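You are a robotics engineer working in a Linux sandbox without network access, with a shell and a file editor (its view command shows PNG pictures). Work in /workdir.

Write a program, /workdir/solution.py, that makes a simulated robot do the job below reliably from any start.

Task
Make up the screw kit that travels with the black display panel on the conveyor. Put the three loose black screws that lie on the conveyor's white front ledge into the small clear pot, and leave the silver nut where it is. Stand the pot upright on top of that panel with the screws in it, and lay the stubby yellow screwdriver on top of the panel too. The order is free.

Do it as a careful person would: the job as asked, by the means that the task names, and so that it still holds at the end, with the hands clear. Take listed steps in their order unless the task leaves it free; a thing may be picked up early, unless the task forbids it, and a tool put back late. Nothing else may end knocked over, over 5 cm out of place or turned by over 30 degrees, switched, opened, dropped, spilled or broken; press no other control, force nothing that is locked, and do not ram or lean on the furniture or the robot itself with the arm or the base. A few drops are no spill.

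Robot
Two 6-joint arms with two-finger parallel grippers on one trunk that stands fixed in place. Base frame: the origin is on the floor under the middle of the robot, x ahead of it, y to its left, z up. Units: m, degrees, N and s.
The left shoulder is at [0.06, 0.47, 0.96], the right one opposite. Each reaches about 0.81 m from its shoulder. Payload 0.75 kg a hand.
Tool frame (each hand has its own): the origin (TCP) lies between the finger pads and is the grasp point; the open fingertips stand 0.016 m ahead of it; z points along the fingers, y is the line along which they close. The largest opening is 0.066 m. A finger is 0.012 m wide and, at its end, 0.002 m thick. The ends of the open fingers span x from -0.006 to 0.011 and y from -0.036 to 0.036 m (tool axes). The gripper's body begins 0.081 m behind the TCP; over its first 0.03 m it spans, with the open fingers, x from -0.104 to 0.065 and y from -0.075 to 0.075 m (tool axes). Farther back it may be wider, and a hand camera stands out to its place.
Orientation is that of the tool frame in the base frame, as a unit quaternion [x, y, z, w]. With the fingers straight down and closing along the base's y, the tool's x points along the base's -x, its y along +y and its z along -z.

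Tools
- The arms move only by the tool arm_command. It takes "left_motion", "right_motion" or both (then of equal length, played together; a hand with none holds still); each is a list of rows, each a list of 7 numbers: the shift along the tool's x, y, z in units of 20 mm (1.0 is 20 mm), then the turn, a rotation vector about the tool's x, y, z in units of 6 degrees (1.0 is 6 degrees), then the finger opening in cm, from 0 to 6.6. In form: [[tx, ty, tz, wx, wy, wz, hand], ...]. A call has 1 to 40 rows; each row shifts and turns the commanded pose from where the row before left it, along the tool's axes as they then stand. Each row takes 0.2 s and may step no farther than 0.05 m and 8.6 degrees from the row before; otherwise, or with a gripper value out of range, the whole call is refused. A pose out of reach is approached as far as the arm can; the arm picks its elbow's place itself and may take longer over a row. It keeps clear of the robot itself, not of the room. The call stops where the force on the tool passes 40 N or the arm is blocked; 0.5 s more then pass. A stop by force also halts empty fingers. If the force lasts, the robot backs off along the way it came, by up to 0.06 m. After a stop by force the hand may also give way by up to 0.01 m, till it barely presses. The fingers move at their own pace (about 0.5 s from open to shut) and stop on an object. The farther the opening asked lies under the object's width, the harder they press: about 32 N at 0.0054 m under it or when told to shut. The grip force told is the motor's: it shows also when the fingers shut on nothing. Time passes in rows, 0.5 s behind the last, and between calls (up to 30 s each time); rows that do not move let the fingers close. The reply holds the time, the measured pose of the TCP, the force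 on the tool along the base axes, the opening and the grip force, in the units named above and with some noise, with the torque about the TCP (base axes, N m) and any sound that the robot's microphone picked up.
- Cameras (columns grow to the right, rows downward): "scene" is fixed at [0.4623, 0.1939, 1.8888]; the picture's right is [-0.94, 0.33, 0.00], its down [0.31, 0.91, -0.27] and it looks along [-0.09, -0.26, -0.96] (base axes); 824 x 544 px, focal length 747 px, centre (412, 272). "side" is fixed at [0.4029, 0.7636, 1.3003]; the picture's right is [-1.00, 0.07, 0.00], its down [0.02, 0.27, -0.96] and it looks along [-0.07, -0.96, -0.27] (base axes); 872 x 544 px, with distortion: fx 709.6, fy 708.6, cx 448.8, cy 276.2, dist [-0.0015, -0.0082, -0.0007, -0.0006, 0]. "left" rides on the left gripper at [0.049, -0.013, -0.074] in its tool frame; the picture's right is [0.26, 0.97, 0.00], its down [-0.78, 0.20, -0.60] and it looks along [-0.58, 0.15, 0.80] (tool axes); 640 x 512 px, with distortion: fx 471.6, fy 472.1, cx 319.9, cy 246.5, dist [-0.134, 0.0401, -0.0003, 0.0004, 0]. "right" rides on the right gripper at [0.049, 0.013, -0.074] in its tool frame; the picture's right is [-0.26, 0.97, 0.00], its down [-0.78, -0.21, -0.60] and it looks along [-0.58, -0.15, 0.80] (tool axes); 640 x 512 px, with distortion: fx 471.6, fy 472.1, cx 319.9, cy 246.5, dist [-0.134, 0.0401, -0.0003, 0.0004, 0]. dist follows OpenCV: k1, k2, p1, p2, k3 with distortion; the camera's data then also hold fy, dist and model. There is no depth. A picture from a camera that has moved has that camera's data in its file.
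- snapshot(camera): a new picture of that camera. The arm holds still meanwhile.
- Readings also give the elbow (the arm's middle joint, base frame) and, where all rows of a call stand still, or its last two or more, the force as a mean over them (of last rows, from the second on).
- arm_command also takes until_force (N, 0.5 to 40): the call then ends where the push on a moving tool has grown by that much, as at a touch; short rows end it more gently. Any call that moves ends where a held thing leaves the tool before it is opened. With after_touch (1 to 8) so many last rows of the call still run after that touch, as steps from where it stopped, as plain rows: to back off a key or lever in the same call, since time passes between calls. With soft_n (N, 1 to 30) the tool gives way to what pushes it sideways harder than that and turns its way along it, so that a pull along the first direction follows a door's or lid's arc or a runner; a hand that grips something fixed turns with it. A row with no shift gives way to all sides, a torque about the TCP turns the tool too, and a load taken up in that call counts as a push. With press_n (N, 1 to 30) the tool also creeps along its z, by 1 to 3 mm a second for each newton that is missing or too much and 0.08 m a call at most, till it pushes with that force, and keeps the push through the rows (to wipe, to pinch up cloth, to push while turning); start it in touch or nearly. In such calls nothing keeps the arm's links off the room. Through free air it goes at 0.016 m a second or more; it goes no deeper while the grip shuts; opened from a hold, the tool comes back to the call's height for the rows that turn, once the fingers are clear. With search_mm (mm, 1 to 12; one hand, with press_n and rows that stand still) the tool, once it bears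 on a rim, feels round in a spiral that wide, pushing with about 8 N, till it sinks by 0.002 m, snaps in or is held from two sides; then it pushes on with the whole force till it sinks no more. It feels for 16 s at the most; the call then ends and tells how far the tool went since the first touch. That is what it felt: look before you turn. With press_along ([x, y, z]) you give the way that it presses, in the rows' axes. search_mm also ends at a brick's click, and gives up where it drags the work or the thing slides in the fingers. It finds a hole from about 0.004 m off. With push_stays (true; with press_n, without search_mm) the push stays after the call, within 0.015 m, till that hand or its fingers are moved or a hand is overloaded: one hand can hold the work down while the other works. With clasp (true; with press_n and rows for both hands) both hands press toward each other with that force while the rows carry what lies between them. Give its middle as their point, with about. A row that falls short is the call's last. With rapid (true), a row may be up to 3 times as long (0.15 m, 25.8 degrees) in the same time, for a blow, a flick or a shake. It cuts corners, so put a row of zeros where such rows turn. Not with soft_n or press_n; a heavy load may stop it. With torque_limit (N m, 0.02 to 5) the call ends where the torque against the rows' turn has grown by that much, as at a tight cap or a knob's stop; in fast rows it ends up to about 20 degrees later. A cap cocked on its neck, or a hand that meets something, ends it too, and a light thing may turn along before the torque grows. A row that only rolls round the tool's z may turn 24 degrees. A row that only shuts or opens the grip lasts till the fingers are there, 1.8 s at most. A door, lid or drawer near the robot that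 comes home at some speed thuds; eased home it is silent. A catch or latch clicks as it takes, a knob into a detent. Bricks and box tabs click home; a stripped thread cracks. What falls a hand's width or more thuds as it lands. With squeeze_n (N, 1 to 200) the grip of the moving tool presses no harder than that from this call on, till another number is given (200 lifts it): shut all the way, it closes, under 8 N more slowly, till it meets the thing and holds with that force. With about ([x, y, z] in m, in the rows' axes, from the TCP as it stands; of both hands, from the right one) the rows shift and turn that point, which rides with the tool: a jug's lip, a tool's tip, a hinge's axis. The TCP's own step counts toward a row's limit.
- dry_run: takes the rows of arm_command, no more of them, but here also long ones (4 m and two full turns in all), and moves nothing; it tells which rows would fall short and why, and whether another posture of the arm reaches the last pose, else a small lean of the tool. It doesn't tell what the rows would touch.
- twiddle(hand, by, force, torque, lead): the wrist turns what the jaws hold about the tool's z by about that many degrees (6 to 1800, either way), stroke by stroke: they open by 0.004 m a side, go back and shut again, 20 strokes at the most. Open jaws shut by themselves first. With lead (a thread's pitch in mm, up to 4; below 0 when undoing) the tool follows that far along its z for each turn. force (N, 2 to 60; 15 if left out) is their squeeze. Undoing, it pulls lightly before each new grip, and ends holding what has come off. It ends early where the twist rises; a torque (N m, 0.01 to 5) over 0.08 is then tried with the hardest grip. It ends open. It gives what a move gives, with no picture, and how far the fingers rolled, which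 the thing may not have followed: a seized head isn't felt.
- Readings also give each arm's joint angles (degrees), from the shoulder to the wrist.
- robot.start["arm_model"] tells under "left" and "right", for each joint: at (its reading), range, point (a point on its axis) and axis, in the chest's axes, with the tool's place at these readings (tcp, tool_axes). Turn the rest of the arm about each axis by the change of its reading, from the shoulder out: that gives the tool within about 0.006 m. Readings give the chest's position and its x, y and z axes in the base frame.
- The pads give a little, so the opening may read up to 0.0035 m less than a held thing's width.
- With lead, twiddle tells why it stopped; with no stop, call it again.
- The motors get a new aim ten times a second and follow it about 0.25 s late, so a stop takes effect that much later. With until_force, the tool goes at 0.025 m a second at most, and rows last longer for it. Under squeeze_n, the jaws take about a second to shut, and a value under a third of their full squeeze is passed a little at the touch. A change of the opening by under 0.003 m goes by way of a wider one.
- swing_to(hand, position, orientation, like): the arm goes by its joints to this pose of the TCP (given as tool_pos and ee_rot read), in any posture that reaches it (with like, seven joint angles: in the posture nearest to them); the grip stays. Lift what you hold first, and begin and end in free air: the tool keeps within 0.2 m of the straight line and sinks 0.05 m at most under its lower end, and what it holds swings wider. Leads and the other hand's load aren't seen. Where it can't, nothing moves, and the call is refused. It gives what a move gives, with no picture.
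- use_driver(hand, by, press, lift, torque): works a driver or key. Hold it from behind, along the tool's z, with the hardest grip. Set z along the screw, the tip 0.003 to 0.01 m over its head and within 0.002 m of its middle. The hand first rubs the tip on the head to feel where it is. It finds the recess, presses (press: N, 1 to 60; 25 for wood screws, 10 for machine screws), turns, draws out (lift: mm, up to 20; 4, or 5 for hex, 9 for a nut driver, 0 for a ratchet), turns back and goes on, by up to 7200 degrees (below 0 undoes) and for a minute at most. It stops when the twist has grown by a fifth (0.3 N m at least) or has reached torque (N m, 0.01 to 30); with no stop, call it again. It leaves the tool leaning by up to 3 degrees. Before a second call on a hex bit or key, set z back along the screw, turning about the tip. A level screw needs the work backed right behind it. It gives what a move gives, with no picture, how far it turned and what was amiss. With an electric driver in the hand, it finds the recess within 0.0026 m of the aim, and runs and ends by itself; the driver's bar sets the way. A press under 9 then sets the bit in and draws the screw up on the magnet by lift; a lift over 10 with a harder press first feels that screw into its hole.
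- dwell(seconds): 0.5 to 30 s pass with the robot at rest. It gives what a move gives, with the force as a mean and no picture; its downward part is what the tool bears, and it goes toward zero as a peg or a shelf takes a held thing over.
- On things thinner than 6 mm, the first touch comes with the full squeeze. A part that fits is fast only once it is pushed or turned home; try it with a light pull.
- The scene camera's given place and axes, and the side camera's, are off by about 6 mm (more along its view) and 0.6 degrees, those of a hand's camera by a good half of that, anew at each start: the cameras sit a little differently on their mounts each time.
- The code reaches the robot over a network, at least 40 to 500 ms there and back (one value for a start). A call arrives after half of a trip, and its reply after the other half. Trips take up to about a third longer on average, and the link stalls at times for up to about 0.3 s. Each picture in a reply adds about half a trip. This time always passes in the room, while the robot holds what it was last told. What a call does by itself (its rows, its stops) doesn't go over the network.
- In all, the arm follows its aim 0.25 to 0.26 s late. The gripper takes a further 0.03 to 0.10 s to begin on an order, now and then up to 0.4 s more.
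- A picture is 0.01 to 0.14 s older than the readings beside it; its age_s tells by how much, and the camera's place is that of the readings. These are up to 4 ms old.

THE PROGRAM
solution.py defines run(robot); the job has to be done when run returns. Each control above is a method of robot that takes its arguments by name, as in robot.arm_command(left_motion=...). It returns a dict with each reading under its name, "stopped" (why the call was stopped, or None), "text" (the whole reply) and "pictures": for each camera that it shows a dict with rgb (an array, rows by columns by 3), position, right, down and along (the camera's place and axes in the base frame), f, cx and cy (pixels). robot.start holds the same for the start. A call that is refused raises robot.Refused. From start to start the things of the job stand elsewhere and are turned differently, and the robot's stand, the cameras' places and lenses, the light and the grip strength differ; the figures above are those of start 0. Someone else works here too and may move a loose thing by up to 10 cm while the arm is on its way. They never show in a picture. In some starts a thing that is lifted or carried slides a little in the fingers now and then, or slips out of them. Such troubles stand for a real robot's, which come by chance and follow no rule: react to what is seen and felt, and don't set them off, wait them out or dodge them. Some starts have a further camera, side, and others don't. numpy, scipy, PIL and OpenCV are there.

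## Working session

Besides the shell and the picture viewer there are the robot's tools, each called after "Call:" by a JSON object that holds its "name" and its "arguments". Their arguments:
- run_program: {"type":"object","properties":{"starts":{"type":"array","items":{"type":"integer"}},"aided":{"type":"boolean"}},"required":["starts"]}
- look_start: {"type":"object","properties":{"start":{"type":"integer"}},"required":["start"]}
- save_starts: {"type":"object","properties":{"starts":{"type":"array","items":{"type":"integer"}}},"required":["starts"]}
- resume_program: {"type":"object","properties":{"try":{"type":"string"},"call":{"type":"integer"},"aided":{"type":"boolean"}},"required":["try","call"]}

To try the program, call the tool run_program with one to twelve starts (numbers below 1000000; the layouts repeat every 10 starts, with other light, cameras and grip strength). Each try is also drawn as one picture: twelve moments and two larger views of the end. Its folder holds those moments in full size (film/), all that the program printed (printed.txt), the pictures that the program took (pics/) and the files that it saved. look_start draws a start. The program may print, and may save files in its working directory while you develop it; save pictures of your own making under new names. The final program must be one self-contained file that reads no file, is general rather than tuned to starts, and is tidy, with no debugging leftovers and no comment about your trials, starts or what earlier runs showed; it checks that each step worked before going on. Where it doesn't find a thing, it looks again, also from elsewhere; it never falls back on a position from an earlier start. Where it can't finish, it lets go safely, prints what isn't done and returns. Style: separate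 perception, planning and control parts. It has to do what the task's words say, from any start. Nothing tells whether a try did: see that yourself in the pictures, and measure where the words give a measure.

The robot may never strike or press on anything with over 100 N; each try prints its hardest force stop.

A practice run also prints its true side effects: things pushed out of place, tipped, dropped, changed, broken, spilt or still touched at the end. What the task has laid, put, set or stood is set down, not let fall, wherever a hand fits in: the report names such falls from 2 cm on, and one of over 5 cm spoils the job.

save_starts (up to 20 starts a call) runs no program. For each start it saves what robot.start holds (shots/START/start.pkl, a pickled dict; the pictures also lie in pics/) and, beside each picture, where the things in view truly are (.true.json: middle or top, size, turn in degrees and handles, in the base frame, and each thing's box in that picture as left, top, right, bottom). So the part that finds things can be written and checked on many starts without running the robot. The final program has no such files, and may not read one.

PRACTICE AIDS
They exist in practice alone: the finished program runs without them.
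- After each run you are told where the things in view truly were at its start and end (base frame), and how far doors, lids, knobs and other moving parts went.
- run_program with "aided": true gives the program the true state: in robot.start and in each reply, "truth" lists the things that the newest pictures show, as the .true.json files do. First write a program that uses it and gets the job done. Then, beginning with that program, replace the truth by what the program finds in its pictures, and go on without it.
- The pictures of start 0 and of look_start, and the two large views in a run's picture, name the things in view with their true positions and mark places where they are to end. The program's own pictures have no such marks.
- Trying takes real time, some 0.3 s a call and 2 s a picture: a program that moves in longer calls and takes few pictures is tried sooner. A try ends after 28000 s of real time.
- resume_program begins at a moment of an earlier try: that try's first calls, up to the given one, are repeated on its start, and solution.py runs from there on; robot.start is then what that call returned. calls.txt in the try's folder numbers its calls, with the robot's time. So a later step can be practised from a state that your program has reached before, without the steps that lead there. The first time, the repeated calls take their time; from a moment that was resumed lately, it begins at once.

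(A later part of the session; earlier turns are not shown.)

Call:
{"name": "run_program", "arguments": {"starts": [152,178,179,180,181,182,183,184,185,186,187,188]}}

```text
start 152: the program ran to its end; ended at 358 s after 180 calls; force stops 0; side effects: none; picture: runs/028_start152/film.png
truly, at the start (base frame, m): black screw middle [0.323, -0.078, 0.903], turned -90.0 degrees; small pot middle [0.332, -0.027, 0.915], turned -175.0 degrees; black screw middle [0.323, 0.058, 0.903], turned -90.0 degrees; black screw middle [0.303, 0.132, 0.903], turned -90.0 degrees; display panel middle [0.512, 0.069, 1.011], turned -90.0 degrees; stubby screwdriver middle [0.306, 0.263, 0.916], turned -148.0 degrees; front panel screw middle [0.442, 0.024, 1.022], turned to 1440.0 degrees (shut 0.0, open 1440.0); conveyor roller middle [0.391, -0.456, 0.881], turned to -0.0 degrees (shut 0.0, open 360.0); conveyor roller middle [0.391, -0.506, 0.881], turned to -0.0 degrees (shut 0.0, open 360.0); conveyor roller middle [0.391, -0.405, 0.881], turned to 0.0 degrees (shut 0.0, open 360.0); conveyor roller middle [0.391, -0.557, 0.881], turned to -0.0 degrees (shut 0.0, open 360.0); conveyor roller middle [0.391, -0.354, 0.881], turned to 0.0 degrees (shut 0.0, open 360.0); conveyor roller middle [0.391, -0.608, 0.881], turned to -0.0 degrees (shut 0.0, open 360.0); conveyor roller middle [0.391, 0.154, 0.881], turned to 0.0 degrees (shut 0.0, open 360.0); conveyor roller middle [0.391, 0.103, 0.881], turned to 0.0 degrees (shut 0.0, open 360.0); conveyor roller middle [0.391, 0.205, 0.881], turned to 0.0 degrees (shut 0.0, open 360.0)
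truly, at the end (base frame, m): black screw middle [0.493, 0.147, 1.032], turned -84.0 degrees; small pot middle [0.495, 0.146, 1.035], turned -162.0 degrees; black screw middle [0.497, 0.15, 1.027], turned -94.0 degrees; black screw middle [0.493, 0.142, 1.027], turned 69.0 degrees; display panel middle [0.514, 0.07, 1.011], turned -91.0 degrees; stubby screwdriver middle [0.492, 0.231, 1.036], turned 178.0 degrees; steel nut middle [0.313, 0.37, 0.903], turned -90.0 degrees; conveyor roller middle [0.391, -0.456, 0.881], turned to -0.0 degrees (shut 0.0, open 360.0); conveyor roller middle [0.391, -0.506, 0.881], turned to -0.0 degrees (shut 0.0, open 360.0); conveyor roller middle [0.391, 0.459, 0.881], turned to 0.0 degrees (shut 0.0, open 360.0); conveyor roller middle [0.391, 0.51, 0.881], turned to 0.0 degrees (shut 0.0, open 360.0); conveyor roller middle [0.391, 0.408, 0.881], turned to 0.0 degrees (shut 0.0, open 360.0); conveyor roller middle [0.391, -0.405, 0.881], turned to 0.0 degrees (shut 0.0, open 360.0); conveyor roller middle [0.391, -0.557, 0.881], turned to -0.0 degrees (shut 0.0, open 360.0); conveyor roller middle [0.391, 0.357, 0.881], turned to 0.0 degrees (shut 0.0, open 360.0); conveyor roller middle [0.391, -0.354, 0.881], turned to 0.0 degrees (shut 0.0, open 360.0)
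truly, parts that move: front panel screw turns from 0 (shut) to 1440 (open) degrees: 1440 at the start, 1440 to 1440 on the way, 1440 at the end; conveyor roller turns from 0 (shut) to 360 (open) degrees: -0 at the start, -0 to -0 on the way, -0 at the end; conveyor roller turns from 0 (shut) to 360 (open) degrees: -0 at the start, -0 to -0 on the way, -0 at the end; conveyor roller turns from 0 (shut) to 360 (open) degrees: 0 at the start, 0 to 0 on the way, 0 at the end; conveyor roller turns from 0 (shut) to 360 (open) degrees: -0 at the start, -0 to -0 on the way, -0 at the end; conveyor roller turns from 0 (shut) to 360 (open) degrees: 0 at the start, 0 to 0 on the way, 0 at the end; conveyor roller turns from 0 (shut) to 360 (open) degrees: -0 at the start, -0 to -0 on the way, -0 at the end; conveyor roller turns from 0 (shut) to 360 (open) degrees: 0 at the start, -2.9 to 0 on the way, -2.9 at the end
Setback: the screwdriver is not seen where it was
Done: the pot with the screws and the screwdriver are on the panel

start 178: the program ran to its end; ended at 316 s after 195 calls; force stops 0; side effects: none; picture: runs/028_start178/film.png
truly, at the start (base frame, m): black screw middle [0.323, -0.078, 0.903], turned -90.0 degrees; small pot middle [0.303, -0.029, 0.915], turned 135.0 degrees; black screw middle [0.323, 0.058, 0.903], turned -90.0 degrees; black screw middle [0.303, 0.132, 0.903], turned -90.0 degrees; display panel middle [0.512, 0.069, 1.011], turned -90.0 degrees; stubby screwdriver middle [0.294, 0.232, 0.916], turned 30.0 degrees; conveyor roller middle [0.391, 0.205, 0.881], turned to 0.0 degrees (shut 0.0, open 360.0); conveyor roller middle [0.391, 0.154, 0.881], turned to 0.0 degrees (shut 0.0, open 360.0); conveyor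 roller middle [0.391, 0.256, 0.881], turned to 0.0 degrees (shut 0.0, open 360.0); conveyor roller middle [0.391, -0.1, 0.881], turned to 0.0 degrees (shut 0.0, open 360.0); steel nut middle [0.313, 0.37, 0.903], turned -90.0 degrees; conveyor roller middle [0.391, -0.049, 0.881], turned to 0.0 degrees (shut 0.0, open 360.0); conveyor roller middle [0.391, -0.151, 0.881], turned to 0.0 degrees (shut 0.0, open 360.0); conveyor roller middle [0.391, 0.103, 0.881], turned to 0.0 degrees (shut 0.0, open 360.0); conveyor roller middle [0.391, 0.306, 0.881], turned to 0.0 degrees (shut 0.0, open 360.0); conveyor roller middle [0.391, 0.002, 0.881], turned to 0.0 degrees (shut 0.0, open 360.0)
truly, at the end (base frame, m): black screw middle [0.494, 0.148, 1.027], turned -57.0 degrees; small pot middle [0.493, 0.149, 1.035], turned 164.0 degrees; black screw middle [0.491, 0.149, 1.031], turned -155.0 degrees; black screw middle [0.494, 0.155, 1.03], turned -67.0 degrees; display panel middle [0.512, 0.069, 1.011], turned -90.0 degrees; stubby screwdriver middle [0.496, 0.238, 1.036], turned 13.0 degrees; steel nut middle [0.313, 0.37, 0.903], turned -90.0 degrees; conveyor roller middle [0.391, 0.459, 0.881], turned to 0.0 degrees (shut 0.0, open 360.0); conveyor roller middle [0.391, 0.51, 0.881], turned to 0.0 degrees (shut 0.0, open 360.0); conveyor roller middle [0.391, -0.456, 0.881], turned to -0.0 degrees (shut 0.0, open 360.0); conveyor roller middle [0.391, -0.506, 0.881], turned to -0.0 degrees (shut 0.0, open 360.0); conveyor roller middle [0.391, 0.408, 0.881], turned to 0.0 degrees (shut 0.0, open 360.0); conveyor roller middle [0.391, -0.405, 0.881], turned to 0.0 degrees (shut 0.0, open 360.0); conveyor roller middle [0.391, 0.56, 0.881], turned to 0.0 degrees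 (shut 0.0, open 360.0); conveyor roller middle [0.391, -0.557, 0.881], turned to -0.0 degrees (shut 0.0, open 360.0); conveyor roller middle [0.391, 0.357, 0.881], turned to 0.0 degrees (shut 0.0, open 360.0)
truly, parts that move: conveyor roller turns from 0 (shut) to 360 (open) degrees: 0 at the start, 0 to 0 on the way, 0 at the end; conveyor roller turns from 0 (shut) to 360 (open) degrees: 0 at the start, 0 to 0 on the way, -0 at the end; conveyor roller turns from 0 (shut) to 360 (open) degrees: 0 at the start, 0 to 0 on the way, 0 at the end; conveyor roller turns from 0 (shut) to 360 (open) degrees: 0 at the start, 0 to 0 on the way, -0 at the end; conveyor roller turns from 0 (shut) to 360 (open) degrees: 0 at the start, 0 to 0 on the way, -0 at the end; conveyor roller turns from 0 (shut) to 360 (open) degrees: 0 at the start, 0 to 0 on the way, 0 at the end; conveyor roller turns from 0 (shut) to 360 (open) degrees: 0 at the start, 0 to 0 on the way, -0 at the end; conveyor roller turns from 0 (shut) to 360 (open) degrees: 0 at the start, 0 to 0 on the way, 0 at the end
Done: the pot with the screws and the screwdriver are on the panel

start 179: the program ran to its end; ended at 317 s after 189 calls; force stops 0; side effects: none; picture: runs/028_start179/film.png
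truly, at the start (base frame, m): black screw middle [0.323, -0.178, 0.903], turned -90.0 degrees; small pot middle [0.306, -0.095, 0.915], turned 26.0 degrees; black screw middle [0.323, -0.042, 0.903], turned -90.0 degrees; black screw middle [0.303, 0.032, 0.903], turned -90.0 degrees; display panel middle [0.512, -0.031, 1.011], turned -90.0 degrees; stubby screwdriver middle [0.283, 0.133, 0.916], turned -126.0 degrees; front panel screw middle [0.442, -0.076, 1.022], turned to 1440.0 degrees (shut 0.0, open 1440.0); conveyor roller middle [0.391, 0.46, 0.881], turned to 0.0 degrees (shut 0.0, open 360.0); conveyor roller middle [0.391, 0.511, 0.881], turned to 0.0 degrees (shut 0.0, open 360.0); conveyor roller middle [0.391, -0.2, 0.881], turned to 0.0 degrees (shut 0.0, open 360.0); conveyor roller middle [0.391, -0.149, 0.881], turned to 0.0 degrees (shut 0.0, open 360.0); conveyor roller middle [0.391, 0.41, 0.881], turned to 0.0 degrees (shut 0.0, open 360.0); conveyor roller middle [0.391, -0.251, 0.881], turned to 0.0 degrees (shut 0.0, open 360.0); conveyor roller middle [0.391, -0.098, 0.881], turned to 0.0 degrees (shut 0.0, open 360.0); conveyor roller middle [0.391, 0.562, 0.881], turned to 0.0 degrees (shut 0.0, open 360.0); conveyor roller middle [0.391, 0.359, 0.881], turned to 0.0 degrees (shut 0.0, open 360.0)
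truly, at the end (base frame, m): black screw middle [0.49, 0.038, 1.027], turned 156.0 degrees; small pot middle [0.485, 0.04, 1.035], turned 45.0 degrees; black screw middle [0.484, 0.039, 1.03], turned -62.0 degrees; black screw middle [0.482, 0.044, 1.027], turned -63.0 degrees; display panel middle [0.512, -0.031, 1.011], turned -90.0 degrees; stubby screwdriver middle [0.48, 0.137, 1.036], turned 171.0 degrees; conveyor roller middle [0.391, -0.454, 0.881], turned to 0.0 degrees (shut 0.0, open 360.0); conveyor roller middle [0.391, -0.505, 0.881], turned to 0.0 degrees (shut 0.0, open 360.0); conveyor roller middle [0.391, 0.46, 0.881], turned to 0.0 degrees (shut 0.0, open 360.0); conveyor roller middle [0.391, 0.511, 0.881], turned to 0.0 degrees (shut 0.0, open 360.0); conveyor roller middle [0.391, -0.403, 0.881], turned to 0.0 degrees (shut 0.0, open 360.0); conveyor roller middle [0.391, 0.41, 0.881], turned to 0.0 degrees (shut 0.0, open 360.0); conveyor roller middle [0.391, -0.556, 0.881], turned to -0.0 degrees (shut 0.0, open 360.0); conveyor roller middle [0.391, 0.562, 0.881], turned to 0.0 degrees (shut 0.0, open 360.0); conveyor roller middle [0.391, -0.352, 0.881], turned to 0.0 degrees (shut 0.0, open 360.0); conveyor roller middle [0.391, 0.359, 0.881], turned to 0.0 degrees (shut 0.0, open 360.0)
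truly, parts that move: front panel screw turns from 0 (shut) to 1440 (open) degrees: 1440 at the start, 1440 to 1440 on the way, 1440 at the end; conveyor roller turns from 0 (shut) to 360 (open) degrees: 0 at the start, 0 to 0 on the way, 0 at the end; conveyor roller turns from 0 (shut) to 360 (open) degrees: 0 at the start, 0 to 0 on the way, 0 at the end; conveyor roller turns from 0 (shut) to 360 (open) degrees: 0 at the start, -0.4 to 0 on the way, -0.4 at the end; conveyor roller turns from 0 (shut) to 360 (open) degrees: 0 at the start, -0.4 to 0 on the way, -0.4 at the end; conveyor roller turns from 0 (shut) to 360 (open) degrees: 0 at the start, 0 to 0 on the way, 0 at the end; conveyor roller turns from 0 (shut) to 360 (open) degrees: 0 at the start, 0 to 0 on the way, 0 at the end; conveyor roller turns from 0 (shut) to 360 (open) degrees: 0 at the start, -0.4 to 0 on the way, -0.4 at the end
Setback: the left hand has come down on something
Done: the pot with the screws and the screwdriver are on the panel

start 180: the program ran to its end; ended at 419 s after 206 calls; force stops 0; side effects: none; picture: runs/028_start180/film.png
truly, at the start (base frame, m): black screw middle [0.373, -0.178, 0.903], turned -90.0 degrees; small pot middle [0.349, -0.094, 0.915], turned -158.0 degrees; black screw middle [0.373, -0.042, 0.903], turned -90.0 degrees; black screw middle [0.353, 0.032, 0.903], turned -90.0 degrees; display panel middle [0.562, -0.031, 1.011], turned -90.0 degrees; stubby screwdriver middle [0.357, 0.163, 0.916], turned -148.0 degrees; front panel screw middle [0.492, -0.076, 1.022], turned to 1440.0 degrees (shut 0.0, open 1440.0); conveyor roller middle [0.441, -0.2, 0.881], turned to 0.0 degrees (shut 0.0, open 360.0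); conveyor roller middle [0.441, -0.149, 0.881], turned to 0.0 degrees (shut 0.0, open 360.0); conveyor roller middle [0.441, 0.46, 0.881], turned to 0.0 degrees (shut 0.0, open 360.0); conveyor roller middle [0.441, 0.511, 0.881], turned to 0.0 degrees (shut 0.0, open 360.0); conveyor roller middle [0.441, -0.251, 0.881], turned to 0.0 degrees (shut 0.0, open 360.0); conveyor roller middle [0.441, 0.41, 0.881], turned to 0.0 degrees (shut 0.0, open 360.0); conveyor roller middle [0.441, -0.098, 0.881], turned to 0.0 degrees (shut 0.0, open 360.0); conveyor roller middle [0.441, 0.562, 0.881], turned to 0.0 degrees (shut 0.0, open 360.0); conveyor roller middle [0.441, 0.359, 0.881], turned to 0.0 degrees (shut 0.0, open 360.0)
truly, at the end (base frame, m): black screw middle [0.549, 0.054, 1.027], turned -174.0 degrees; small pot middle [0.546, 0.054, 1.035], turned -136.0 degrees; black screw middle [0.545, 0.054, 1.031], turned 91.0 degrees; black screw middle [0.548, 0.058, 1.032], turned -127.0 degrees; display panel middle [0.562, -0.031, 1.011], turned -90.0 degrees; stubby screwdriver middle [0.528, 0.142, 1.036], turned 167.0 degrees; conveyor roller middle [0.441, 0.46, 0.881], turned to 0.0 degrees (shut 0.0, open 360.0); conveyor roller middle [0.441, 0.511, 0.881], turned to 0.0 degrees (shut 0.0, open 360.0); conveyor roller middle [0.441, -0.454, 0.881], turned to 0.0 degrees (shut 0.0, open 360.0); conveyor roller middle [0.441, -0.505, 0.881], turned to 0.0 degrees (shut 0.0, open 360.0); conveyor roller middle [0.441, 0.41, 0.881], turned to 0.0 degrees (shut 0.0, open 360.0); conveyor roller middle [0.441, -0.403, 0.881], turned to 0.0 degrees (shut 0.0, open 360.0); conveyor roller middle [0.441, 0.562, 0.881], turned to 0.0 degrees (shut 0.0, open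 360.0); conveyor roller middle [0.441, -0.556, 0.881], turned to -0.0 degrees (shut 0.0, open 360.0); steel nut middle [0.363, 0.27, 0.903], turned -90.0 degrees; conveyor roller middle [0.441, 0.359, 0.881], turned to 0.0 degrees (shut 0.0, open 360.0)
truly, parts that move: front panel screw turns from 0 (shut) to 1440 (open) degrees: 1440 at the start, 1440 to 1440 on the way, 1440 at the end; conveyor roller turns from 0 (shut) to 360 (open) degrees: 0 at the start, 0 to 0.2 on the way, 0.2 at the end; conveyor roller turns from 0 (shut) to 360 (open) degrees: 0 at the start, 0 to 0.2 on the way, 0.2 at the end; conveyor roller turns from 0 (shut) to 360 (open) degrees: 0 at the start, 0 to 0 on the way, 0 at the end; conveyor roller turns from 0 (shut) to 360 (open) degrees: 0 at the start, 0 to 0 on the way, 0 at the end; conveyor roller turns from 0 (shut) to 360 (open) degrees: 0 at the start, 0 to 0 on the way, 0 at the end; conveyor roller turns from 0 (shut) to 360 (open) degrees: 0 at the start, 0 to 0 on the way, 0 at the end; conveyor roller turns from 0 (shut) to 360 (open) degrees: 0 at the start, 0 to 0.3 on the way, 0.3 at the end
Setback: the pot is not seen where it was
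Done: the pot with the screws and the screwdriver are on the panel

start 181: the program ran to its end; ended at 303 s after 202 calls; force stops 0; side effects: none; picture: runs/028_start181/film.png
truly, at the start (base frame, m): black screw middle [0.323, -0.128, 0.903], turned -90.0 degrees; small pot middle [0.321, -0.043, 0.915], turned -31.0 degrees; black screw middle [0.323, 0.008, 0.903], turned -90.0 degrees; black screw middle [0.303, 0.082, 0.903], turned -90.0 degrees; display panel middle [0.512, 0.019, 1.011], turned -90.0 degrees; stubby screwdriver middle [0.31, 0.206, 0.916], turned 14.0 degrees; front panel screw middle [0.442, -0.026, 1.022], turned to 1440.0 degrees (shut 0.0, open 1440.0); conveyor roller middle [0.391, -0.455, 0.881], turned to 0.0 degrees (shut 0.0, open 360.0); conveyor roller middle [0.391, -0.506, 0.881], turned to -0.0 degrees (shut 0.0, open 360.0); conveyor roller middle [0.391, -0.404, 0.881], turned to 0.0 degrees (shut 0.0, open 360.0); conveyor roller middle [0.391, -0.556, 0.881], turned to -0.0 degrees (shut 0.0, open 360.0); conveyor roller middle [0.391, -0.353, 0.881], turned to 0.0 degrees (shut 0.0, open 360.0); conveyor roller middle [0.391, 0.155, 0.881], turned to 0.0 degrees (shut 0.0, open 360.0); conveyor roller middle [0.391, 0.104, 0.881], turned to 0.0 degrees (shut 0.0, open 360.0); conveyor roller middle [0.391, -0.607, 0.881], turned to -0.0 degrees (shut 0.0, open 360.0); conveyor roller middle [0.391, 0.206, 0.881], turned to 0.0 degrees (shut 0.0, open 360.0)
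truly, at the end (base frame, m): black screw middle [0.488, 0.075, 1.027], turned -69.0 degrees; small pot middle [0.489, 0.072, 1.035], turned -5.0 degrees; black screw middle [0.492, 0.067, 1.034], turned -76.0 degrees; black screw middle [0.487, 0.071, 1.031], turned 53.0 degrees; display panel middle [0.512, 0.019, 1.011], turned -90.0 degrees; stubby screwdriver middle [0.492, 0.175, 1.036], turned 0.0 degrees; conveyor roller middle [0.391, -0.455, 0.881], turned to 0.0 degrees (shut 0.0, open 360.0); steel nut middle [0.313, 0.32, 0.903], turned -90.0 degrees; conveyor roller middle [0.391, -0.506, 0.881], turned to -0.0 degrees (shut 0.0, open 360.0); conveyor roller middle [0.391, 0.46, 0.881], turned to 0.0 degrees (shut 0.0, open 360.0); conveyor roller middle [0.391, 0.51, 0.881], turned to 0.0 degrees (shut 0.0, open 360.0); conveyor roller middle [0.391, -0.404, 0.881], turned to 0.0 degrees (shut 0.0, open 360.0); conveyor roller middle [0.391, 0.409, 0.881], turned to 0.0 degrees (shut 0.0, open 360.0); conveyor roller middle [0.391, -0.556, 0.881], turned to -0.0 degrees (shut 0.0, open 360.0); conveyor roller middle [0.391, 0.561, 0.881], turned to 0.0 degrees (shut 0.0, open 360.0); conveyor roller middle [0.391, -0.353, 0.881], turned to 0.0 degrees (shut 0.0, open 360.0)
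truly, parts that move: front panel screw turns from 0 (shut) to 1440 (open) degrees: 1440 at the start, 1440 to 1440 on the way, 1440 at the end; conveyor roller turns from 0 (shut) to 360 (open) degrees: 0 at the start, 0 to 0 on the way, 0 at the end; conveyor roller turns from 0 (shut) to 360 (open) degrees: -0 at the start, -0 to -0 on the way, -0 at the end; conveyor roller turns from 0 (shut) to 360 (open) degrees: 0 at the start, 0 to 0 on the way, 0 at the end; conveyor roller turns from 0 (shut) to 360 (open) degrees: -0 at the start, -0 to -0 on the way, -0 at the end; conveyor roller turns from 0 (shut) to 360 (open) degrees: 0 at the start, 0 to 0 on the way, 0 at the end; conveyor roller turns from 0 (shut) to 360 (open) degrees: 0 at the start, -0.3 to 0 on the way, -0.3 at the end; conveyor roller turns from 0 (shut) to 360 (open) degrees: 0 at the start, -0.3 to 0 on the way, -0.3 at the end
Done: the pot with the screws and the screwdriver are on the panel

start 182: the program ran to its end; ended at 305 s after 197 calls; force stops 0; side effects: none; picture: runs/028_start182/film.png
truly, at the start (base frame, m): black screw middle [0.323, -0.078, 0.903], turned -90.0 degrees; small pot middle [0.332, -0.027, 0.915], turned -175.0 degrees; black screw middle [0.323, 0.058, 0.903], turned -90.0 degrees; black screw middle [0.303, 0.132, 0.903], turned -90.0 degrees; display panel middle [0.512, 0.069, 1.011], turned -90.0 degrees; stubby screwdriver middle [0.306, 0.263, 0.916], turned -148.0 degrees; front panel screw middle [0.442, 0.024, 1.022], turned to 1440.0 degrees (shut 0.0, open 1440.0); conveyor roller middle [0.391, -0.456, 0.881], turned to -0.0 degrees (shut 0.0, open 360.0); conveyor roller middle [0.391, -0.506, 0.881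], turned to -0.0 degrees (shut 0.0, open 360.0); conveyor roller middle [0.391, -0.405, 0.881], turned to 0.0 degrees (shut 0.0, open 360.0); conveyor roller middle [0.391, -0.557, 0.881], turned to -0.0 degrees (shut 0.0, open 360.0); conveyor roller middle [0.391, 0.205, 0.881], turned to 0.0 degrees (shut 0.0, open 360.0); conveyor roller middle [0.391, 0.154, 0.881], turned to 0.0 degrees (shut 0.0, open 360.0); conveyor roller middle [0.391, 0.256, 0.881], turned to 0.0 degrees (shut 0.0, open 360.0); conveyor roller middle [0.391, -0.354, 0.881], turned to 0.0 degrees (shut 0.0, open 360.0); steel nut middle [0.313, 0.37, 0.903], turned -90.0 degrees
truly, at the end (base frame, m): black screw middle [0.486, 0.13, 1.027], turned -68.0 degrees; small pot middle [0.489, 0.127, 1.035], turned -155.0 degrees; black screw middle [0.493, 0.131, 1.031], turned 44.0 degrees; black screw middle [0.488, 0.125, 1.031], turned 51.0 degrees; display panel middle [0.512, 0.069, 1.011], turned -90.0 degrees; stubby screwdriver middle [0.488, 0.222, 1.036], turned -165.0 degrees; steel nut middle [0.313, 0.37, 0.903], turned -90.0 degrees; conveyor roller middle [0.391, 0.459, 0.881], turned to 0.0 degrees (shut 0.0, open 360.0); conveyor roller middle [0.391, 0.51, 0.881], turned to 0.0 degrees (shut 0.0, open 360.0); conveyor roller middle [0.391, -0.456, 0.881], turned to -0.0 degrees (shut 0.0, open 360.0); conveyor roller middle [0.391, -0.506, 0.881], turned to -0.0 degrees (shut 0.0, open 360.0); conveyor roller middle [0.391, 0.408, 0.881], turned to 0.0 degrees (shut 0.0, open 360.0); conveyor roller middle [0.391, -0.405, 0.881], turned to 0.0 degrees (shut 0.0, open 360.0); conveyor roller middle [0.391, 0.56, 0.881], turned to 0.0 degrees (shut 0.0, open 360.0); conveyor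 roller middle [0.391, 0.357, 0.881], turned to 0.0 degrees (shut 0.0, open 360.0); conveyor roller middle [0.391, -0.354, 0.881], turned to 0.0 degrees (shut 0.0, open 360.0)
truly, parts that move: front panel screw turns from 0 (shut) to 1440 (open) degrees: 1440 at the start, 1440 to 1440 on the way, 1440 at the end; conveyor roller turns from 0 (shut) to 360 (open) degrees: -0 at the start, -0 to -0 on the way, -0 at the end; conveyor roller turns from 0 (shut) to 360 (open) degrees: -0 at the start, -0 to -0 on the way, -0 at the end; conveyor roller turns from 0 (shut) to 360 (open) degrees: 0 at the start, 0 to 0 on the way, 0 at the end; conveyor roller turns from 0 (shut) to 360 (open) degrees: -0 at the start, -0 to -0 on the way, -0 at the end; conveyor roller turns from 0 (shut) to 360 (open) degrees: 0 at the start, 0 to 0 on the way, -0 at the end; conveyor roller turns from 0 (shut) to 360 (open) degrees: 0 at the start, 0 to 0 on the way, -0 at the end; conveyor roller turns from 0 (shut) to 360 (open) degrees: 0 at the start, 0 to 0 on the way, 0 at the end
Done: the pot with the screws and the screwdriver are on the panel

start 183: the program ran to its end; ended at 331 s after 195 calls; force stops 0; side effects: none; picture: runs/028_start183/film.png
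truly, at the start (base frame, m): black screw middle [0.323, -0.128, 0.903], turned -90.0 degrees; small pot middle [0.305, -0.071, 0.915], turned -46.0 degrees; black screw middle [0.323, 0.008, 0.903], turned -90.0 degrees; black screw middle [0.303, 0.082, 0.903], turned -90.0 degrees; display panel middle [0.512, 0.019, 1.011], turned -90.0 degrees; stubby screwdriver middle [0.314, 0.254, 0.916], turned -155.0 degrees; front panel screw middle [0.442, -0.026, 1.022], turned to 1440.0 degrees (shut 0.0, open 1440.0); conveyor roller middle [0.391, -0.15, 0.881], turned to 0.0 degrees (shut 0.0, open 360.0); conveyor roller middle [0.391, 0.104, 0.881], turned to 0.0 degrees (shut 0.0, open 360.0); conveyor roller middle [0.391, -0.099, 0.881], turned to 0.0 degrees (shut 0.0, open 360.0); conveyor roller middle [0.391, 0.155, 0.881], turned to 0.0 degrees (shut 0.0, open 360.0); conveyor roller middle [0.391, 0.053, 0.881], turned to 0.0 degrees (shut 0.0, open 360.0); conveyor roller middle [0.391, -0.201, 0.881], turned to 0.0 degrees (shut 0.0, open 360.0); conveyor roller middle [0.391, -0.048, 0.881], turned to 0.0 degrees (shut 0.0, open 360.0); conveyor roller middle [0.391, 0.206, 0.881], turned to 0.0 degrees (shut 0.0, open 360.0); steel nut middle [0.313, 0.32, 0.903], turned -90.0 degrees
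truly, at the end (base frame, m): black screw middle [0.485, 0.1, 1.027], turned -42.0 degrees; small pot middle [0.489, 0.097, 1.035], turned -17.0 degrees; black screw middle [0.489, 0.1, 1.035], turned 96.0 degrees; black screw middle [0.489, 0.102, 1.031], turned -145.0 degrees; display panel middle [0.512, 0.019, 1.011], turned -90.0 degrees; stubby screwdriver middle [0.493, 0.187, 1.036], turned 169.0 degrees; conveyor roller middle [0.391, -0.455, 0.881], turned to 0.0 degrees (shut 0.0, open 360.0); conveyor roller middle [0.391, -0.506, 0.881], turned to -0.0 degrees (shut 0.0, open 360.0); steel nut middle [0.313, 0.32, 0.903], turned -90.0 degrees; conveyor roller middle [0.391, -0.404, 0.881], turned to 0.0 degrees (shut 0.0, open 360.0); conveyor roller middle [0.391, -0.556, 0.881], turned to -0.0 degrees (shut 0.0, open 360.0); conveyor roller middle [0.391, 0.409, 0.881], turned to 0.0 degrees (shut 0.0, open 360.0); conveyor roller middle [0.391, -0.353, 0.881], turned to 0.0 degrees (shut 0.0, open 360.0); conveyor roller middle [0.391, -0.607, 0.881], turned to -0.0 degrees (shut 0.0, open 360.0); conveyor roller middle [0.391, -0.302, 0.881], turned to 0.0 degrees (shut 0.0, open 360.0); conveyor roller middle [0.391, 0.307, 0.881], turned to 0.0 degrees (shut 0.0, open 360.0)
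truly, parts that move: front panel screw turns from 0 (shut) to 1440 (open) degrees: 1440 at the start, 1440 to 1440 on the way, 1440 at the end; conveyor roller turns from 0 (shut) to 360 (open) degrees: 0 at the start, 0 to 0 on the way, -0 at the end; conveyor roller turns from 0 (shut) to 360 (open) degrees: 0 at the start, 0 to 0 on the way, -0 at the end; conveyor roller turns from 0 (shut) to 360 (open) degrees: 0 at the start, 0 to 0 on the way, -0 at the end; conveyor roller turns from 0 (shut) to 360 (open) degrees: 0 at the start, 0 to 0 on the way, -0 at the end; conveyor roller turns from 0 (shut) to 360 (open) degrees: 0 at the start, -0.1 to 0 on the way, -0.1 at the end; conveyor roller turns from 0 (shut) to 360 (open) degrees: 0 at the start, 0 to 0 on the way, 0 at the end; conveyor roller turns from 0 (shut) to 360 (open) degrees: 0 at the start, -0.1 to 0 on the way, -0.1 at the end
Done: the pot with the screws and the screwdriver are on the panel

start 184: the program ran to its end; ended at 325 s after 197 calls; force stops 0; side effects: none; picture: runs/028_start184/film.png
truly, at the start (base frame, m): black screw middle [0.323, -0.128, 0.903], turned -90.0 degrees; small pot middle [0.329, -0.034, 0.915], turned -95.0 degrees; black screw middle [0.323, 0.008, 0.903], turned -90.0 degrees; black screw middle [0.303, 0.082, 0.903], turned -90.0 degrees; display panel middle [0.512, 0.019, 1.011], turned -90.0 degrees; stubby screwdriver middle [0.305, 0.159, 0.916], turned 145.0 degrees; front panel screw middle [0.442, -0.026, 1.022], turned to 1440.0 degrees (shut 0.0, open 1440.0); conveyor roller middle [0.391, 0.104, 0.881], turned to 0.0 degrees (shut 0.0, open 360.0); conveyor roller middle [0.391, 0.155, 0.881], turned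 to 0.0 degrees (shut 0.0, open 360.0); conveyor roller middle [0.391, 0.053, 0.881], turned to 0.0 degrees (shut 0.0, open 360.0); conveyor roller middle [0.391, -0.099, 0.881], turned to 0.0 degrees (shut 0.0, open 360.0); conveyor roller middle [0.391, -0.15, 0.881], turned to 0.0 degrees (shut 0.0, open 360.0); conveyor roller middle [0.391, -0.048, 0.881], turned to 0.0 degrees (shut 0.0, open 360.0); conveyor roller middle [0.391, 0.206, 0.881], turned to 0.0 degrees (shut 0.0, open 360.0); conveyor roller middle [0.391, 0.002, 0.881], turned to 0.0 degrees (shut 0.0, open 360.0); conveyor roller middle [0.391, -0.201, 0.881], turned to 0.0 degrees (shut 0.0, open 360.0)
truly, at the end (base frame, m): black screw middle [0.494, 0.1, 1.033], turned 157.0 degrees; small pot middle [0.496, 0.102, 1.035], turned -64.0 degrees; black screw middle [0.494, 0.104, 1.027], turned -65.0 degrees; black screw middle [0.499, 0.101, 1.028], turned -70.0 degrees; display panel middle [0.512, 0.018, 1.011], turned -90.0 degrees; stubby screwdriver middle [0.513, 0.187, 1.036], turned 173.0 degrees; steel nut middle [0.313, 0.32, 0.903], turned -90.0 degrees; conveyor roller middle [0.391, -0.455, 0.881], turned to 0.0 degrees (shut 0.0, open 360.0); conveyor roller middle [0.391, 0.46, 0.881], turned to 0.0 degrees (shut 0.0, open 360.0); conveyor roller middle [0.391, -0.506, 0.881], turned to -0.0 degrees (shut 0.0, open 360.0); conveyor roller middle [0.391, 0.51, 0.881], turned to 0.0 degrees (shut 0.0, open 360.0); conveyor roller middle [0.391, -0.404, 0.881], turned to 0.0 degrees (shut 0.0, open 360.0); conveyor roller middle [0.391, 0.409, 0.881], turned to 0.0 degrees (shut 0.0, open 360.0); conveyor roller middle [0.391, -0.556, 0.881], turned to -0.0 degrees (shut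 0.0, open 360.0); conveyor roller middle [0.391, 0.561, 0.881], turned to 0.0 degrees (shut 0.0, open 360.0); conveyor roller middle [0.391, -0.353, 0.881], turned to 0.0 degrees (shut 0.0, open 360.0)
truly, parts that move: front panel screw turns from 0 (shut) to 1440 (open) degrees: 1440 at the start, 1440 to 1440 on the way, 1440 at the end; conveyor roller turns from 0 (shut) to 360 (open) degrees: 0 at the start, 0 to 2.1 on the way, 2.1 at the end; conveyor roller turns from 0 (shut) to 360 (open) degrees: 0 at the start, 0 to 2.1 on the way, 2.1 at the end; conveyor roller turns from 0 (shut) to 360 (open) degrees: 0 at the start, 0 to 2.1 on the way, 2.1 at the end; conveyor roller turns from 0 (shut) to 360 (open) degrees: 0 at the start, 0 to 2.1 on the way, 2.1 at the end; conveyor roller turns from 0 (shut) to 360 (open) degrees: 0 at the start, 0 to 2.1 on the way, 2.1 at the end; conveyor roller turns from 0 (shut) to 360 (open) degrees: 0 at the start, 0 to 2.1 on the way, 2.1 at the end; conveyor roller turns from 0 (shut) to 360 (open) degrees: 0 at the start, 0 to 0 on the way, 0 at the end
Done: the pot with the screws and the screwdriver are on the panel

start 185: the program ran to its end; ended at 295 s after 194 calls; force stops 0; side effects: none; picture: runs/028_start185/film.png
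truly, at the start (base frame, m): black screw middle [0.373, -0.078, 0.903], turned -90.0 degrees; small pot middle [0.363, 0.006, 0.915], turned 40.0 degrees; black screw middle [0.373, 0.058, 0.903], turned -90.0 degrees; black screw middle [0.353, 0.132, 0.903], turned -90.0 degrees; display panel middle [0.562, 0.069, 1.011], turned -90.0 degrees; stubby screwdriver middle [0.339, 0.258, 0.916], turned -151.0 degrees; front panel screw middle [0.492, 0.024, 1.022], turned to 1440.0 degrees (shut 0.0, open 1440.0); conveyor roller middle [0.441, -0.456, 0.881], turned to -0.0 degrees (shut 0.0, open 360.0); conveyor roller middle [0.441, -0.506, 0.881], turned to -0.0 degrees (shut 0.0, open 360.0); conveyor roller middle [0.441, -0.405, 0.881], turned to 0.0 degrees (shut 0.0, open 360.0); conveyor roller middle [0.441, -0.557, 0.881], turned to -0.0 degrees (shut 0.0, open 360.0); conveyor roller middle [0.441, 0.205, 0.881], turned to 0.0 degrees (shut 0.0, open 360.0); conveyor roller middle [0.441, 0.154, 0.881], turned to 0.0 degrees (shut 0.0, open 360.0); conveyor roller middle [0.441, -0.354, 0.881], turned to 0.0 degrees (shut 0.0, open 360.0); conveyor roller middle [0.441, 0.256, 0.881], turned to 0.0 degrees (shut 0.0, open 360.0); conveyor roller middle [0.441, 0.103, 0.881], turned to 0.0 degrees (shut 0.0, open 360.0)
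truly, at the end (base frame, m): black screw middle [0.535, 0.129, 1.028], turned -71.0 degrees; small pot middle [0.537, 0.127, 1.035], turned 52.0 degrees; black screw middle [0.539, 0.13, 1.033], turned -33.0 degrees; black screw middle [0.534, 0.126, 1.032], turned -169.0 degrees; display panel middle [0.562, 0.07, 1.011], turned -90.0 degrees; stubby screwdriver middle [0.539, 0.223, 1.036], turned -170.0 degrees; steel nut middle [0.363, 0.37, 0.903], turned -90.0 degrees; conveyor roller middle [0.441, -0.456, 0.881], turned to -0.0 degrees (shut 0.0, open 360.0); conveyor roller middle [0.441, -0.506, 0.881], turned to -0.0 degrees (shut 0.0, open 360.0); conveyor roller middle [0.441, 0.459, 0.881], turned to 0.0 degrees (shut 0.0, open 360.0); conveyor roller middle [0.441, -0.405, 0.881], turned to 0.0 degrees (shut 0.0, open 360.0); conveyor roller middle [0.441, 0.51, 0.881], turned to 0.0 degrees (shut 0.0, open 360.0); conveyor roller middle [0.441, 0.408, 0.881], turned to 0.0 degrees (shut 0.0, open 360.0); conveyor roller middle [0.441, -0.557, 0.881], turned to -0.0 degrees (shut 0.0, open 360.0); conveyor roller middle [0.441, 0.56, 0.881], turned to 0.0 degrees (shut 0.0, open 360.0); conveyor roller middle [0.441, -0.354, 0.881], turned to 0.0 degrees (shut 0.0, open 360.0)
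truly, parts that move: front panel screw turns from 0 (shut) to 1440 (open) degrees: 1440 at the start, 1440 to 1440 on the way, 1440 at the end; conveyor roller turns from 0 (shut) to 360 (open) degrees: -0 at the start, -0 to -0 on the way, -0 at the end; conveyor roller turns from 0 (shut) to 360 (open) degrees: -0 at the start, -0 to -0 on the way, -0 at the end; conveyor roller turns from 0 (shut) to 360 (open) degrees: 0 at the start, 0 to 0 on the way, 0 at the end; conveyor roller turns from 0 (shut) to 360 (open) degrees: -0 at the start, -0 to -0 on the way, -0 at the end; conveyor roller turns from 0 (shut) to 360 (open) degrees: 0 at the start, -2.2 to 0 on the way, -2.2 at the end; conveyor roller turns from 0 (shut) to 360 (open) degrees: 0 at the start, -2.2 to 0 on the way, -1.7 at the end; conveyor roller turns from 0 (shut) to 360 (open) degrees: 0 at the start, 0 to 0 on the way, 0 at the end
Done: the pot with the screws and the screwdriver are on the panel

start 186: the program ran to its end; ended at 332 s after 191 calls; force stops 0; side effects: none; picture: runs/028_start186/film.png
truly, at the start (base frame, m): black screw middle [0.373, -0.178, 0.903], turned -90.0 degrees; small pot middle [0.374, -0.108, 0.915], turned -23.0 degrees; black screw middle [0.373, -0.042, 0.903], turned -90.0 degrees; black screw middle [0.353, 0.032, 0.903], turned -90.0 degrees; display panel middle [0.562, -0.031, 1.011], turned -90.0 degrees; stubby screwdriver middle [0.354, 0.101, 0.916], turned 138.0 degrees; front panel screw middle [0.492, -0.076, 1.022], turned to 1440.0 degrees (shut 0.0, open 1440.0); steel nut middle [0.363, 0.27, 0.903], turned -90.0 degrees; conveyor roller middle [0.441, 0.105, 0.881], turned to 0.0 degrees (shut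 0.0, open 360.0); conveyor roller middle [0.441, 0.054, 0.881], turned to 0.0 degrees (shut 0.0, open 360.0); conveyor roller middle [0.441, 0.156, 0.881], turned to 0.0 degrees (shut 0.0, open 360.0); conveyor roller middle [0.441, -0.149, 0.881], turned to 0.0 degrees (shut 0.0, open 360.0); conveyor roller middle [0.441, -0.098, 0.881], turned to 0.0 degrees (shut 0.0, open 360.0); conveyor roller middle [0.441, -0.2, 0.881], turned to 0.0 degrees (shut 0.0, open 360.0); conveyor roller middle [0.441, 0.206, 0.881], turned to 0.0 degrees (shut 0.0, open 360.0); conveyor roller middle [0.441, -0.048, 0.881], turned to 0.0 degrees (shut 0.0, open 360.0)
truly, at the end (base frame, m): black screw middle [0.537, 0.069, 1.027], turned -69.0 degrees; small pot middle [0.54, 0.07, 1.035], turned 18.0 degrees; black screw middle [0.544, 0.067, 1.028], turned -63.0 degrees; black screw middle [0.539, 0.074, 1.03], turned -59.0 degrees; display panel middle [0.562, -0.031, 1.011], turned -90.0 degrees; stubby screwdriver middle [0.551, 0.138, 1.036], turned 167.0 degrees; conveyor roller middle [0.441, -0.454, 0.881], turned to 0.0 degrees (shut 0.0, open 360.0); conveyor roller middle [0.441, -0.505, 0.881], turned to 0.0 degrees (shut 0.0, open 360.0); conveyor roller middle [0.441, 0.46, 0.881], turned to 0.0 degrees (shut 0.0, open 360.0); conveyor roller middle [0.441, 0.511, 0.881], turned to 0.0 degrees (shut 0.0, open 360.0); conveyor roller middle [0.441, -0.403, 0.881], turned to 0.0 degrees (shut 0.0, open 360.0); conveyor roller middle [0.441, 0.41, 0.881], turned to 0.0 degrees (shut 0.0, open 360.0); conveyor roller middle [0.441, -0.556, 0.881], turned to -0.0 degrees (shut 0.0, open 360.0); conveyor roller middle [0.441, 0.562, 0.881], turned to 0.0 degrees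 (shut 0.0, open 360.0); steel nut middle [0.363, 0.27, 0.903], turned -90.0 degrees; conveyor roller middle [0.441, -0.352, 0.881], turned to 0.0 degrees (shut 0.0, open 360.0)
truly, parts that move: front panel screw turns from 0 (shut) to 1440 (open) degrees: 1440 at the start, 1440 to 1440 on the way, 1440 at the end; conveyor roller turns from 0 (shut) to 360 (open) degrees: 0 at the start, -0.8 to 0 on the way, -0.8 at the end; conveyor roller turns from 0 (shut) to 360 (open) degrees: 0 at the start, -0.8 to 0 on the way, -0.8 at the end; conveyor roller turns from 0 (shut) to 360 (open) degrees: 0 at the start, 0 to 0 on the way, 0 at the end; conveyor roller turns from 0 (shut) to 360 (open) degrees: 0 at the start, -0.8 to 0 on the way, -0.8 at the end; conveyor roller turns from 0 (shut) to 360 (open) degrees: 0 at the start, -0.8 to 0 on the way, -0.8 at the end; conveyor roller turns from 0 (shut) to 360 (open) degrees: 0 at the start, -0.8 to 0 on the way, -0.8 at the end; conveyor roller turns from 0 (shut) to 360 (open) degrees: 0 at the start, 0 to 0 on the way, 0 at the end
Done: the pot with the screws and the screwdriver are on the panel

start 187: the program ran to its end; ended at 358 s after 219 calls; force stops 0; side effects: none; picture: runs/028_start187/film.png
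truly, at the start (base frame, m): black screw middle [0.323, -0.128, 0.903], turned -90.0 degrees; small pot middle [0.301, -0.051, 0.915], turned 133.0 degrees; black screw middle [0.323, 0.008, 0.903], turned -90.0 degrees; black screw middle [0.303, 0.082, 0.903], turned -90.0 degrees; display panel middle [0.512, 0.019, 1.011], turned -90.0 degrees; stubby screwdriver middle [0.295, 0.247, 0.916], turned 48.0 degrees; front panel screw middle [0.442, -0.026, 1.022], turned to 1440.0 degrees (shut 0.0, open 1440.0); conveyor roller middle [0.391, 0.104, 0.881], turned to 0.0 degrees (shut 0.0, open 360.0); conveyor roller middle [0.391, 0.155, 0.881], turned to 0.0 degrees (shut 0.0, open 360.0); conveyor roller middle [0.391, 0.053, 0.881], turned to 0.0 degrees (shut 0.0, open 360.0); conveyor roller middle [0.391, -0.15, 0.881], turned to 0.0 degrees (shut 0.0, open 360.0); conveyor roller middle [0.391, -0.099, 0.881], turned to 0.0 degrees (shut 0.0, open 360.0); conveyor roller middle [0.391, -0.201, 0.881], turned to 0.0 degrees (shut 0.0, open 360.0); conveyor roller middle [0.391, 0.206, 0.881], turned to 0.0 degrees (shut 0.0, open 360.0); conveyor roller middle [0.391, -0.048, 0.881], turned to 0.0 degrees (shut 0.0, open 360.0); conveyor roller middle [0.391, -0.252, 0.881], turned to 0.0 degrees (shut 0.0, open 360.0)
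truly, at the end (base frame, m): black screw middle [0.484, 0.093, 1.027], turned -46.0 degrees; small pot middle [0.488, 0.089, 1.035], turned 158.0 degrees; black screw middle [0.49, 0.083, 1.035], turned -80.0 degrees; black screw middle [0.485, 0.092, 1.032], turned -127.0 degrees; display panel middle [0.512, 0.019, 1.011], turned -90.0 degrees; stubby screwdriver middle [0.53, 0.168, 1.036], turned 16.0 degrees; conveyor roller middle [0.391, -0.455, 0.881], turned to 0.0 degrees (shut 0.0, open 360.0); steel nut middle [0.313, 0.32, 0.903], turned -90.0 degrees; conveyor roller middle [0.391, -0.506, 0.881], turned to -0.0 degrees (shut 0.0, open 360.0); conveyor roller middle [0.391, -0.404, 0.881], turned to 0.0 degrees (shut 0.0, open 360.0); conveyor roller middle [0.391, 0.46, 0.881], turned to 0.0 degrees (shut 0.0, open 360.0); conveyor roller middle [0.391, -0.556, 0.881], turned to -0.0 degrees (shut 0.0, open 360.0); conveyor roller middle [0.391, 0.409, 0.881], turned to 0.0 degrees (shut 0.0, open 360.0); conveyor roller middle [0.391, -0.353, 0.881], turned to 0.0 degrees (shut 0.0, open 360.0); conveyor roller middle [0.391, 0.358, 0.881], turned to 0.0 degrees (shut 0.0, open 360.0); conveyor roller middle [0.391, -0.607, 0.881], turned to -0.0 degrees (shut 0.0, open 360.0)
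truly, parts that move: front panel screw turns from 0 (shut) to 1440 (open) degrees: 1440 at the start, 1440 to 1440 on the way, 1440 at the end; conveyor roller turns from 0 (shut) to 360 (open) degrees: 0 at the start, -0.1 to 0 on the way, -0.1 at the end; conveyor roller turns from 0 (shut) to 360 (open) degrees: 0 at the start, -0.1 to 0 on the way, -0.1 at the end; conveyor roller turns from 0 (shut) to 360 (open) degrees: 0 at the start, -0.1 to 0 on the way, -0.1 at the end; conveyor roller turns from 0 (shut) to 360 (open) degrees: 0 at the start, -0.1 to 0 on the way, -0.1 at the end; conveyor roller turns from 0 (shut) to 360 (open) degrees: 0 at the start, -0.1 to 0 on the way, -0.1 at the end; conveyor roller turns from 0 (shut) to 360 (open) degrees: 0 at the start, 0 to 0 on the way, 0 at the end; conveyor roller turns from 0 (shut) to 360 (open) degrees: 0 at the start, 0 to 0 on the way, 0 at the end
Done: the pot with the screws and the screwdriver are on the panel

start 188: the program ran to its end; ended at 337 s after 191 calls; force stops 0; side effects: none; picture: runs/028_start188/film.png
truly, at the start (base frame, m): black screw middle [0.323, -0.078, 0.903], turned -90.0 degrees; small pot middle [0.303, -0.029, 0.915], turned 135.0 degrees; black screw middle [0.323, 0.058, 0.903], turned -90.0 degrees; black screw middle [0.303, 0.132, 0.903], turned -90.0 degrees; display panel middle [0.512, 0.069, 1.011], turned -90.0 degrees; stubby screwdriver middle [0.294, 0.232, 0.916], turned 30.0 degrees; front panel screw middle [0.442, 0.024, 1.022], turned to 1440.0 degrees (shut 0.0, open 1440.0); conveyor roller middle [0.391, -0.456, 0.881], turned to -0.0 degrees (shut 0.0, open 360.0); conveyor roller middle [0.391, -0.506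, 0.881], turned to -0.0 degrees (shut 0.0, open 360.0); conveyor roller middle [0.391, -0.405, 0.881], turned to 0.0 degrees (shut 0.0, open 360.0); conveyor roller middle [0.391, -0.557, 0.881], turned to -0.0 degrees (shut 0.0, open 360.0); conveyor roller middle [0.391, 0.205, 0.881], turned to 0.0 degrees (shut 0.0, open 360.0); conveyor roller middle [0.391, 0.256, 0.881], turned to 0.0 degrees (shut 0.0, open 360.0); steel nut middle [0.313, 0.37, 0.903], turned -90.0 degrees; conveyor roller middle [0.391, -0.354, 0.881], turned to 0.0 degrees (shut 0.0, open 360.0); conveyor roller middle [0.391, 0.154, 0.881], turned to 0.0 degrees (shut 0.0, open 360.0)
truly, at the end (base frame, m): black screw middle [0.488, 0.151, 1.027], turned -27.0 degrees; small pot middle [0.491, 0.147, 1.035], turned -176.0 degrees; black screw middle [0.496, 0.143, 1.028], turned -67.0 degrees; black screw middle [0.49, 0.151, 1.032], turned -96.0 degrees; display panel middle [0.512, 0.069, 1.011], turned -90.0 degrees; stubby screwdriver middle [0.489, 0.231, 1.036], turned 14.0 degrees; steel nut middle [0.313, 0.37, 0.903], turned -90.0 degrees; conveyor roller middle [0.391, 0.459, 0.881], turned to 0.0 degrees (shut 0.0, open 360.0); conveyor roller middle [0.391, -0.456, 0.881], turned to -0.0 degrees (shut 0.0, open 360.0); conveyor roller middle [0.391, 0.51, 0.881], turned to 0.0 degrees (shut 0.0, open 360.0); conveyor roller middle [0.391, -0.506, 0.881], turned to -0.0 degrees (shut 0.0, open 360.0); conveyor roller middle [0.391, 0.408, 0.881], turned to 0.0 degrees (shut 0.0, open 360.0); conveyor roller middle [0.391, -0.405, 0.881], turned to 0.0 degrees (shut 0.0, open 360.0); conveyor roller middle [0.391, 0.357, 0.881], turned to 0.0 degrees (shut 0.0, open 360.0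); conveyor roller middle [0.391, -0.354, 0.881], turned to 0.0 degrees (shut 0.0, open 360.0); conveyor roller middle [0.391, -0.303, 0.881], turned to 0.0 degrees (shut 0.0, open 360.0)
truly, parts that move: front panel screw turns from 0 (shut) to 1440 (open) degrees: 1440 at the start, 1440 to 1440 on the way, 1440 at the end; conveyor roller turns from 0 (shut) to 360 (open) degrees: -0 at the start, -0 to -0 on the way, -0 at the end; conveyor roller turns from 0 (shut) to 360 (open) degrees: -0 at the start, -0 to -0 on the way, -0 at the end; conveyor roller turns from 0 (shut) to 360 (open) degrees: 0 at the start, 0 to 0 on the way, 0 at the end; conveyor roller turns from 0 (shut) to 360 (open) degrees: -0 at the start, -0 to -0 on the way, -0 at the end; conveyor roller turns from 0 (shut) to 360 (open) degrees: 0 at the start, 0 to 0 on the way, 0 at the end; conveyor roller turns from 0 (shut) to 360 (open) degrees: 0 at the start, 0 to 0 on the way, 0 at the end; conveyor roller turns from 0 (shut) to 360 (open) degrees: 0 at the start, 0 to 0 on the way, 0 at the end
Done: the pot with the screws and the screwdriver are on the panel
```

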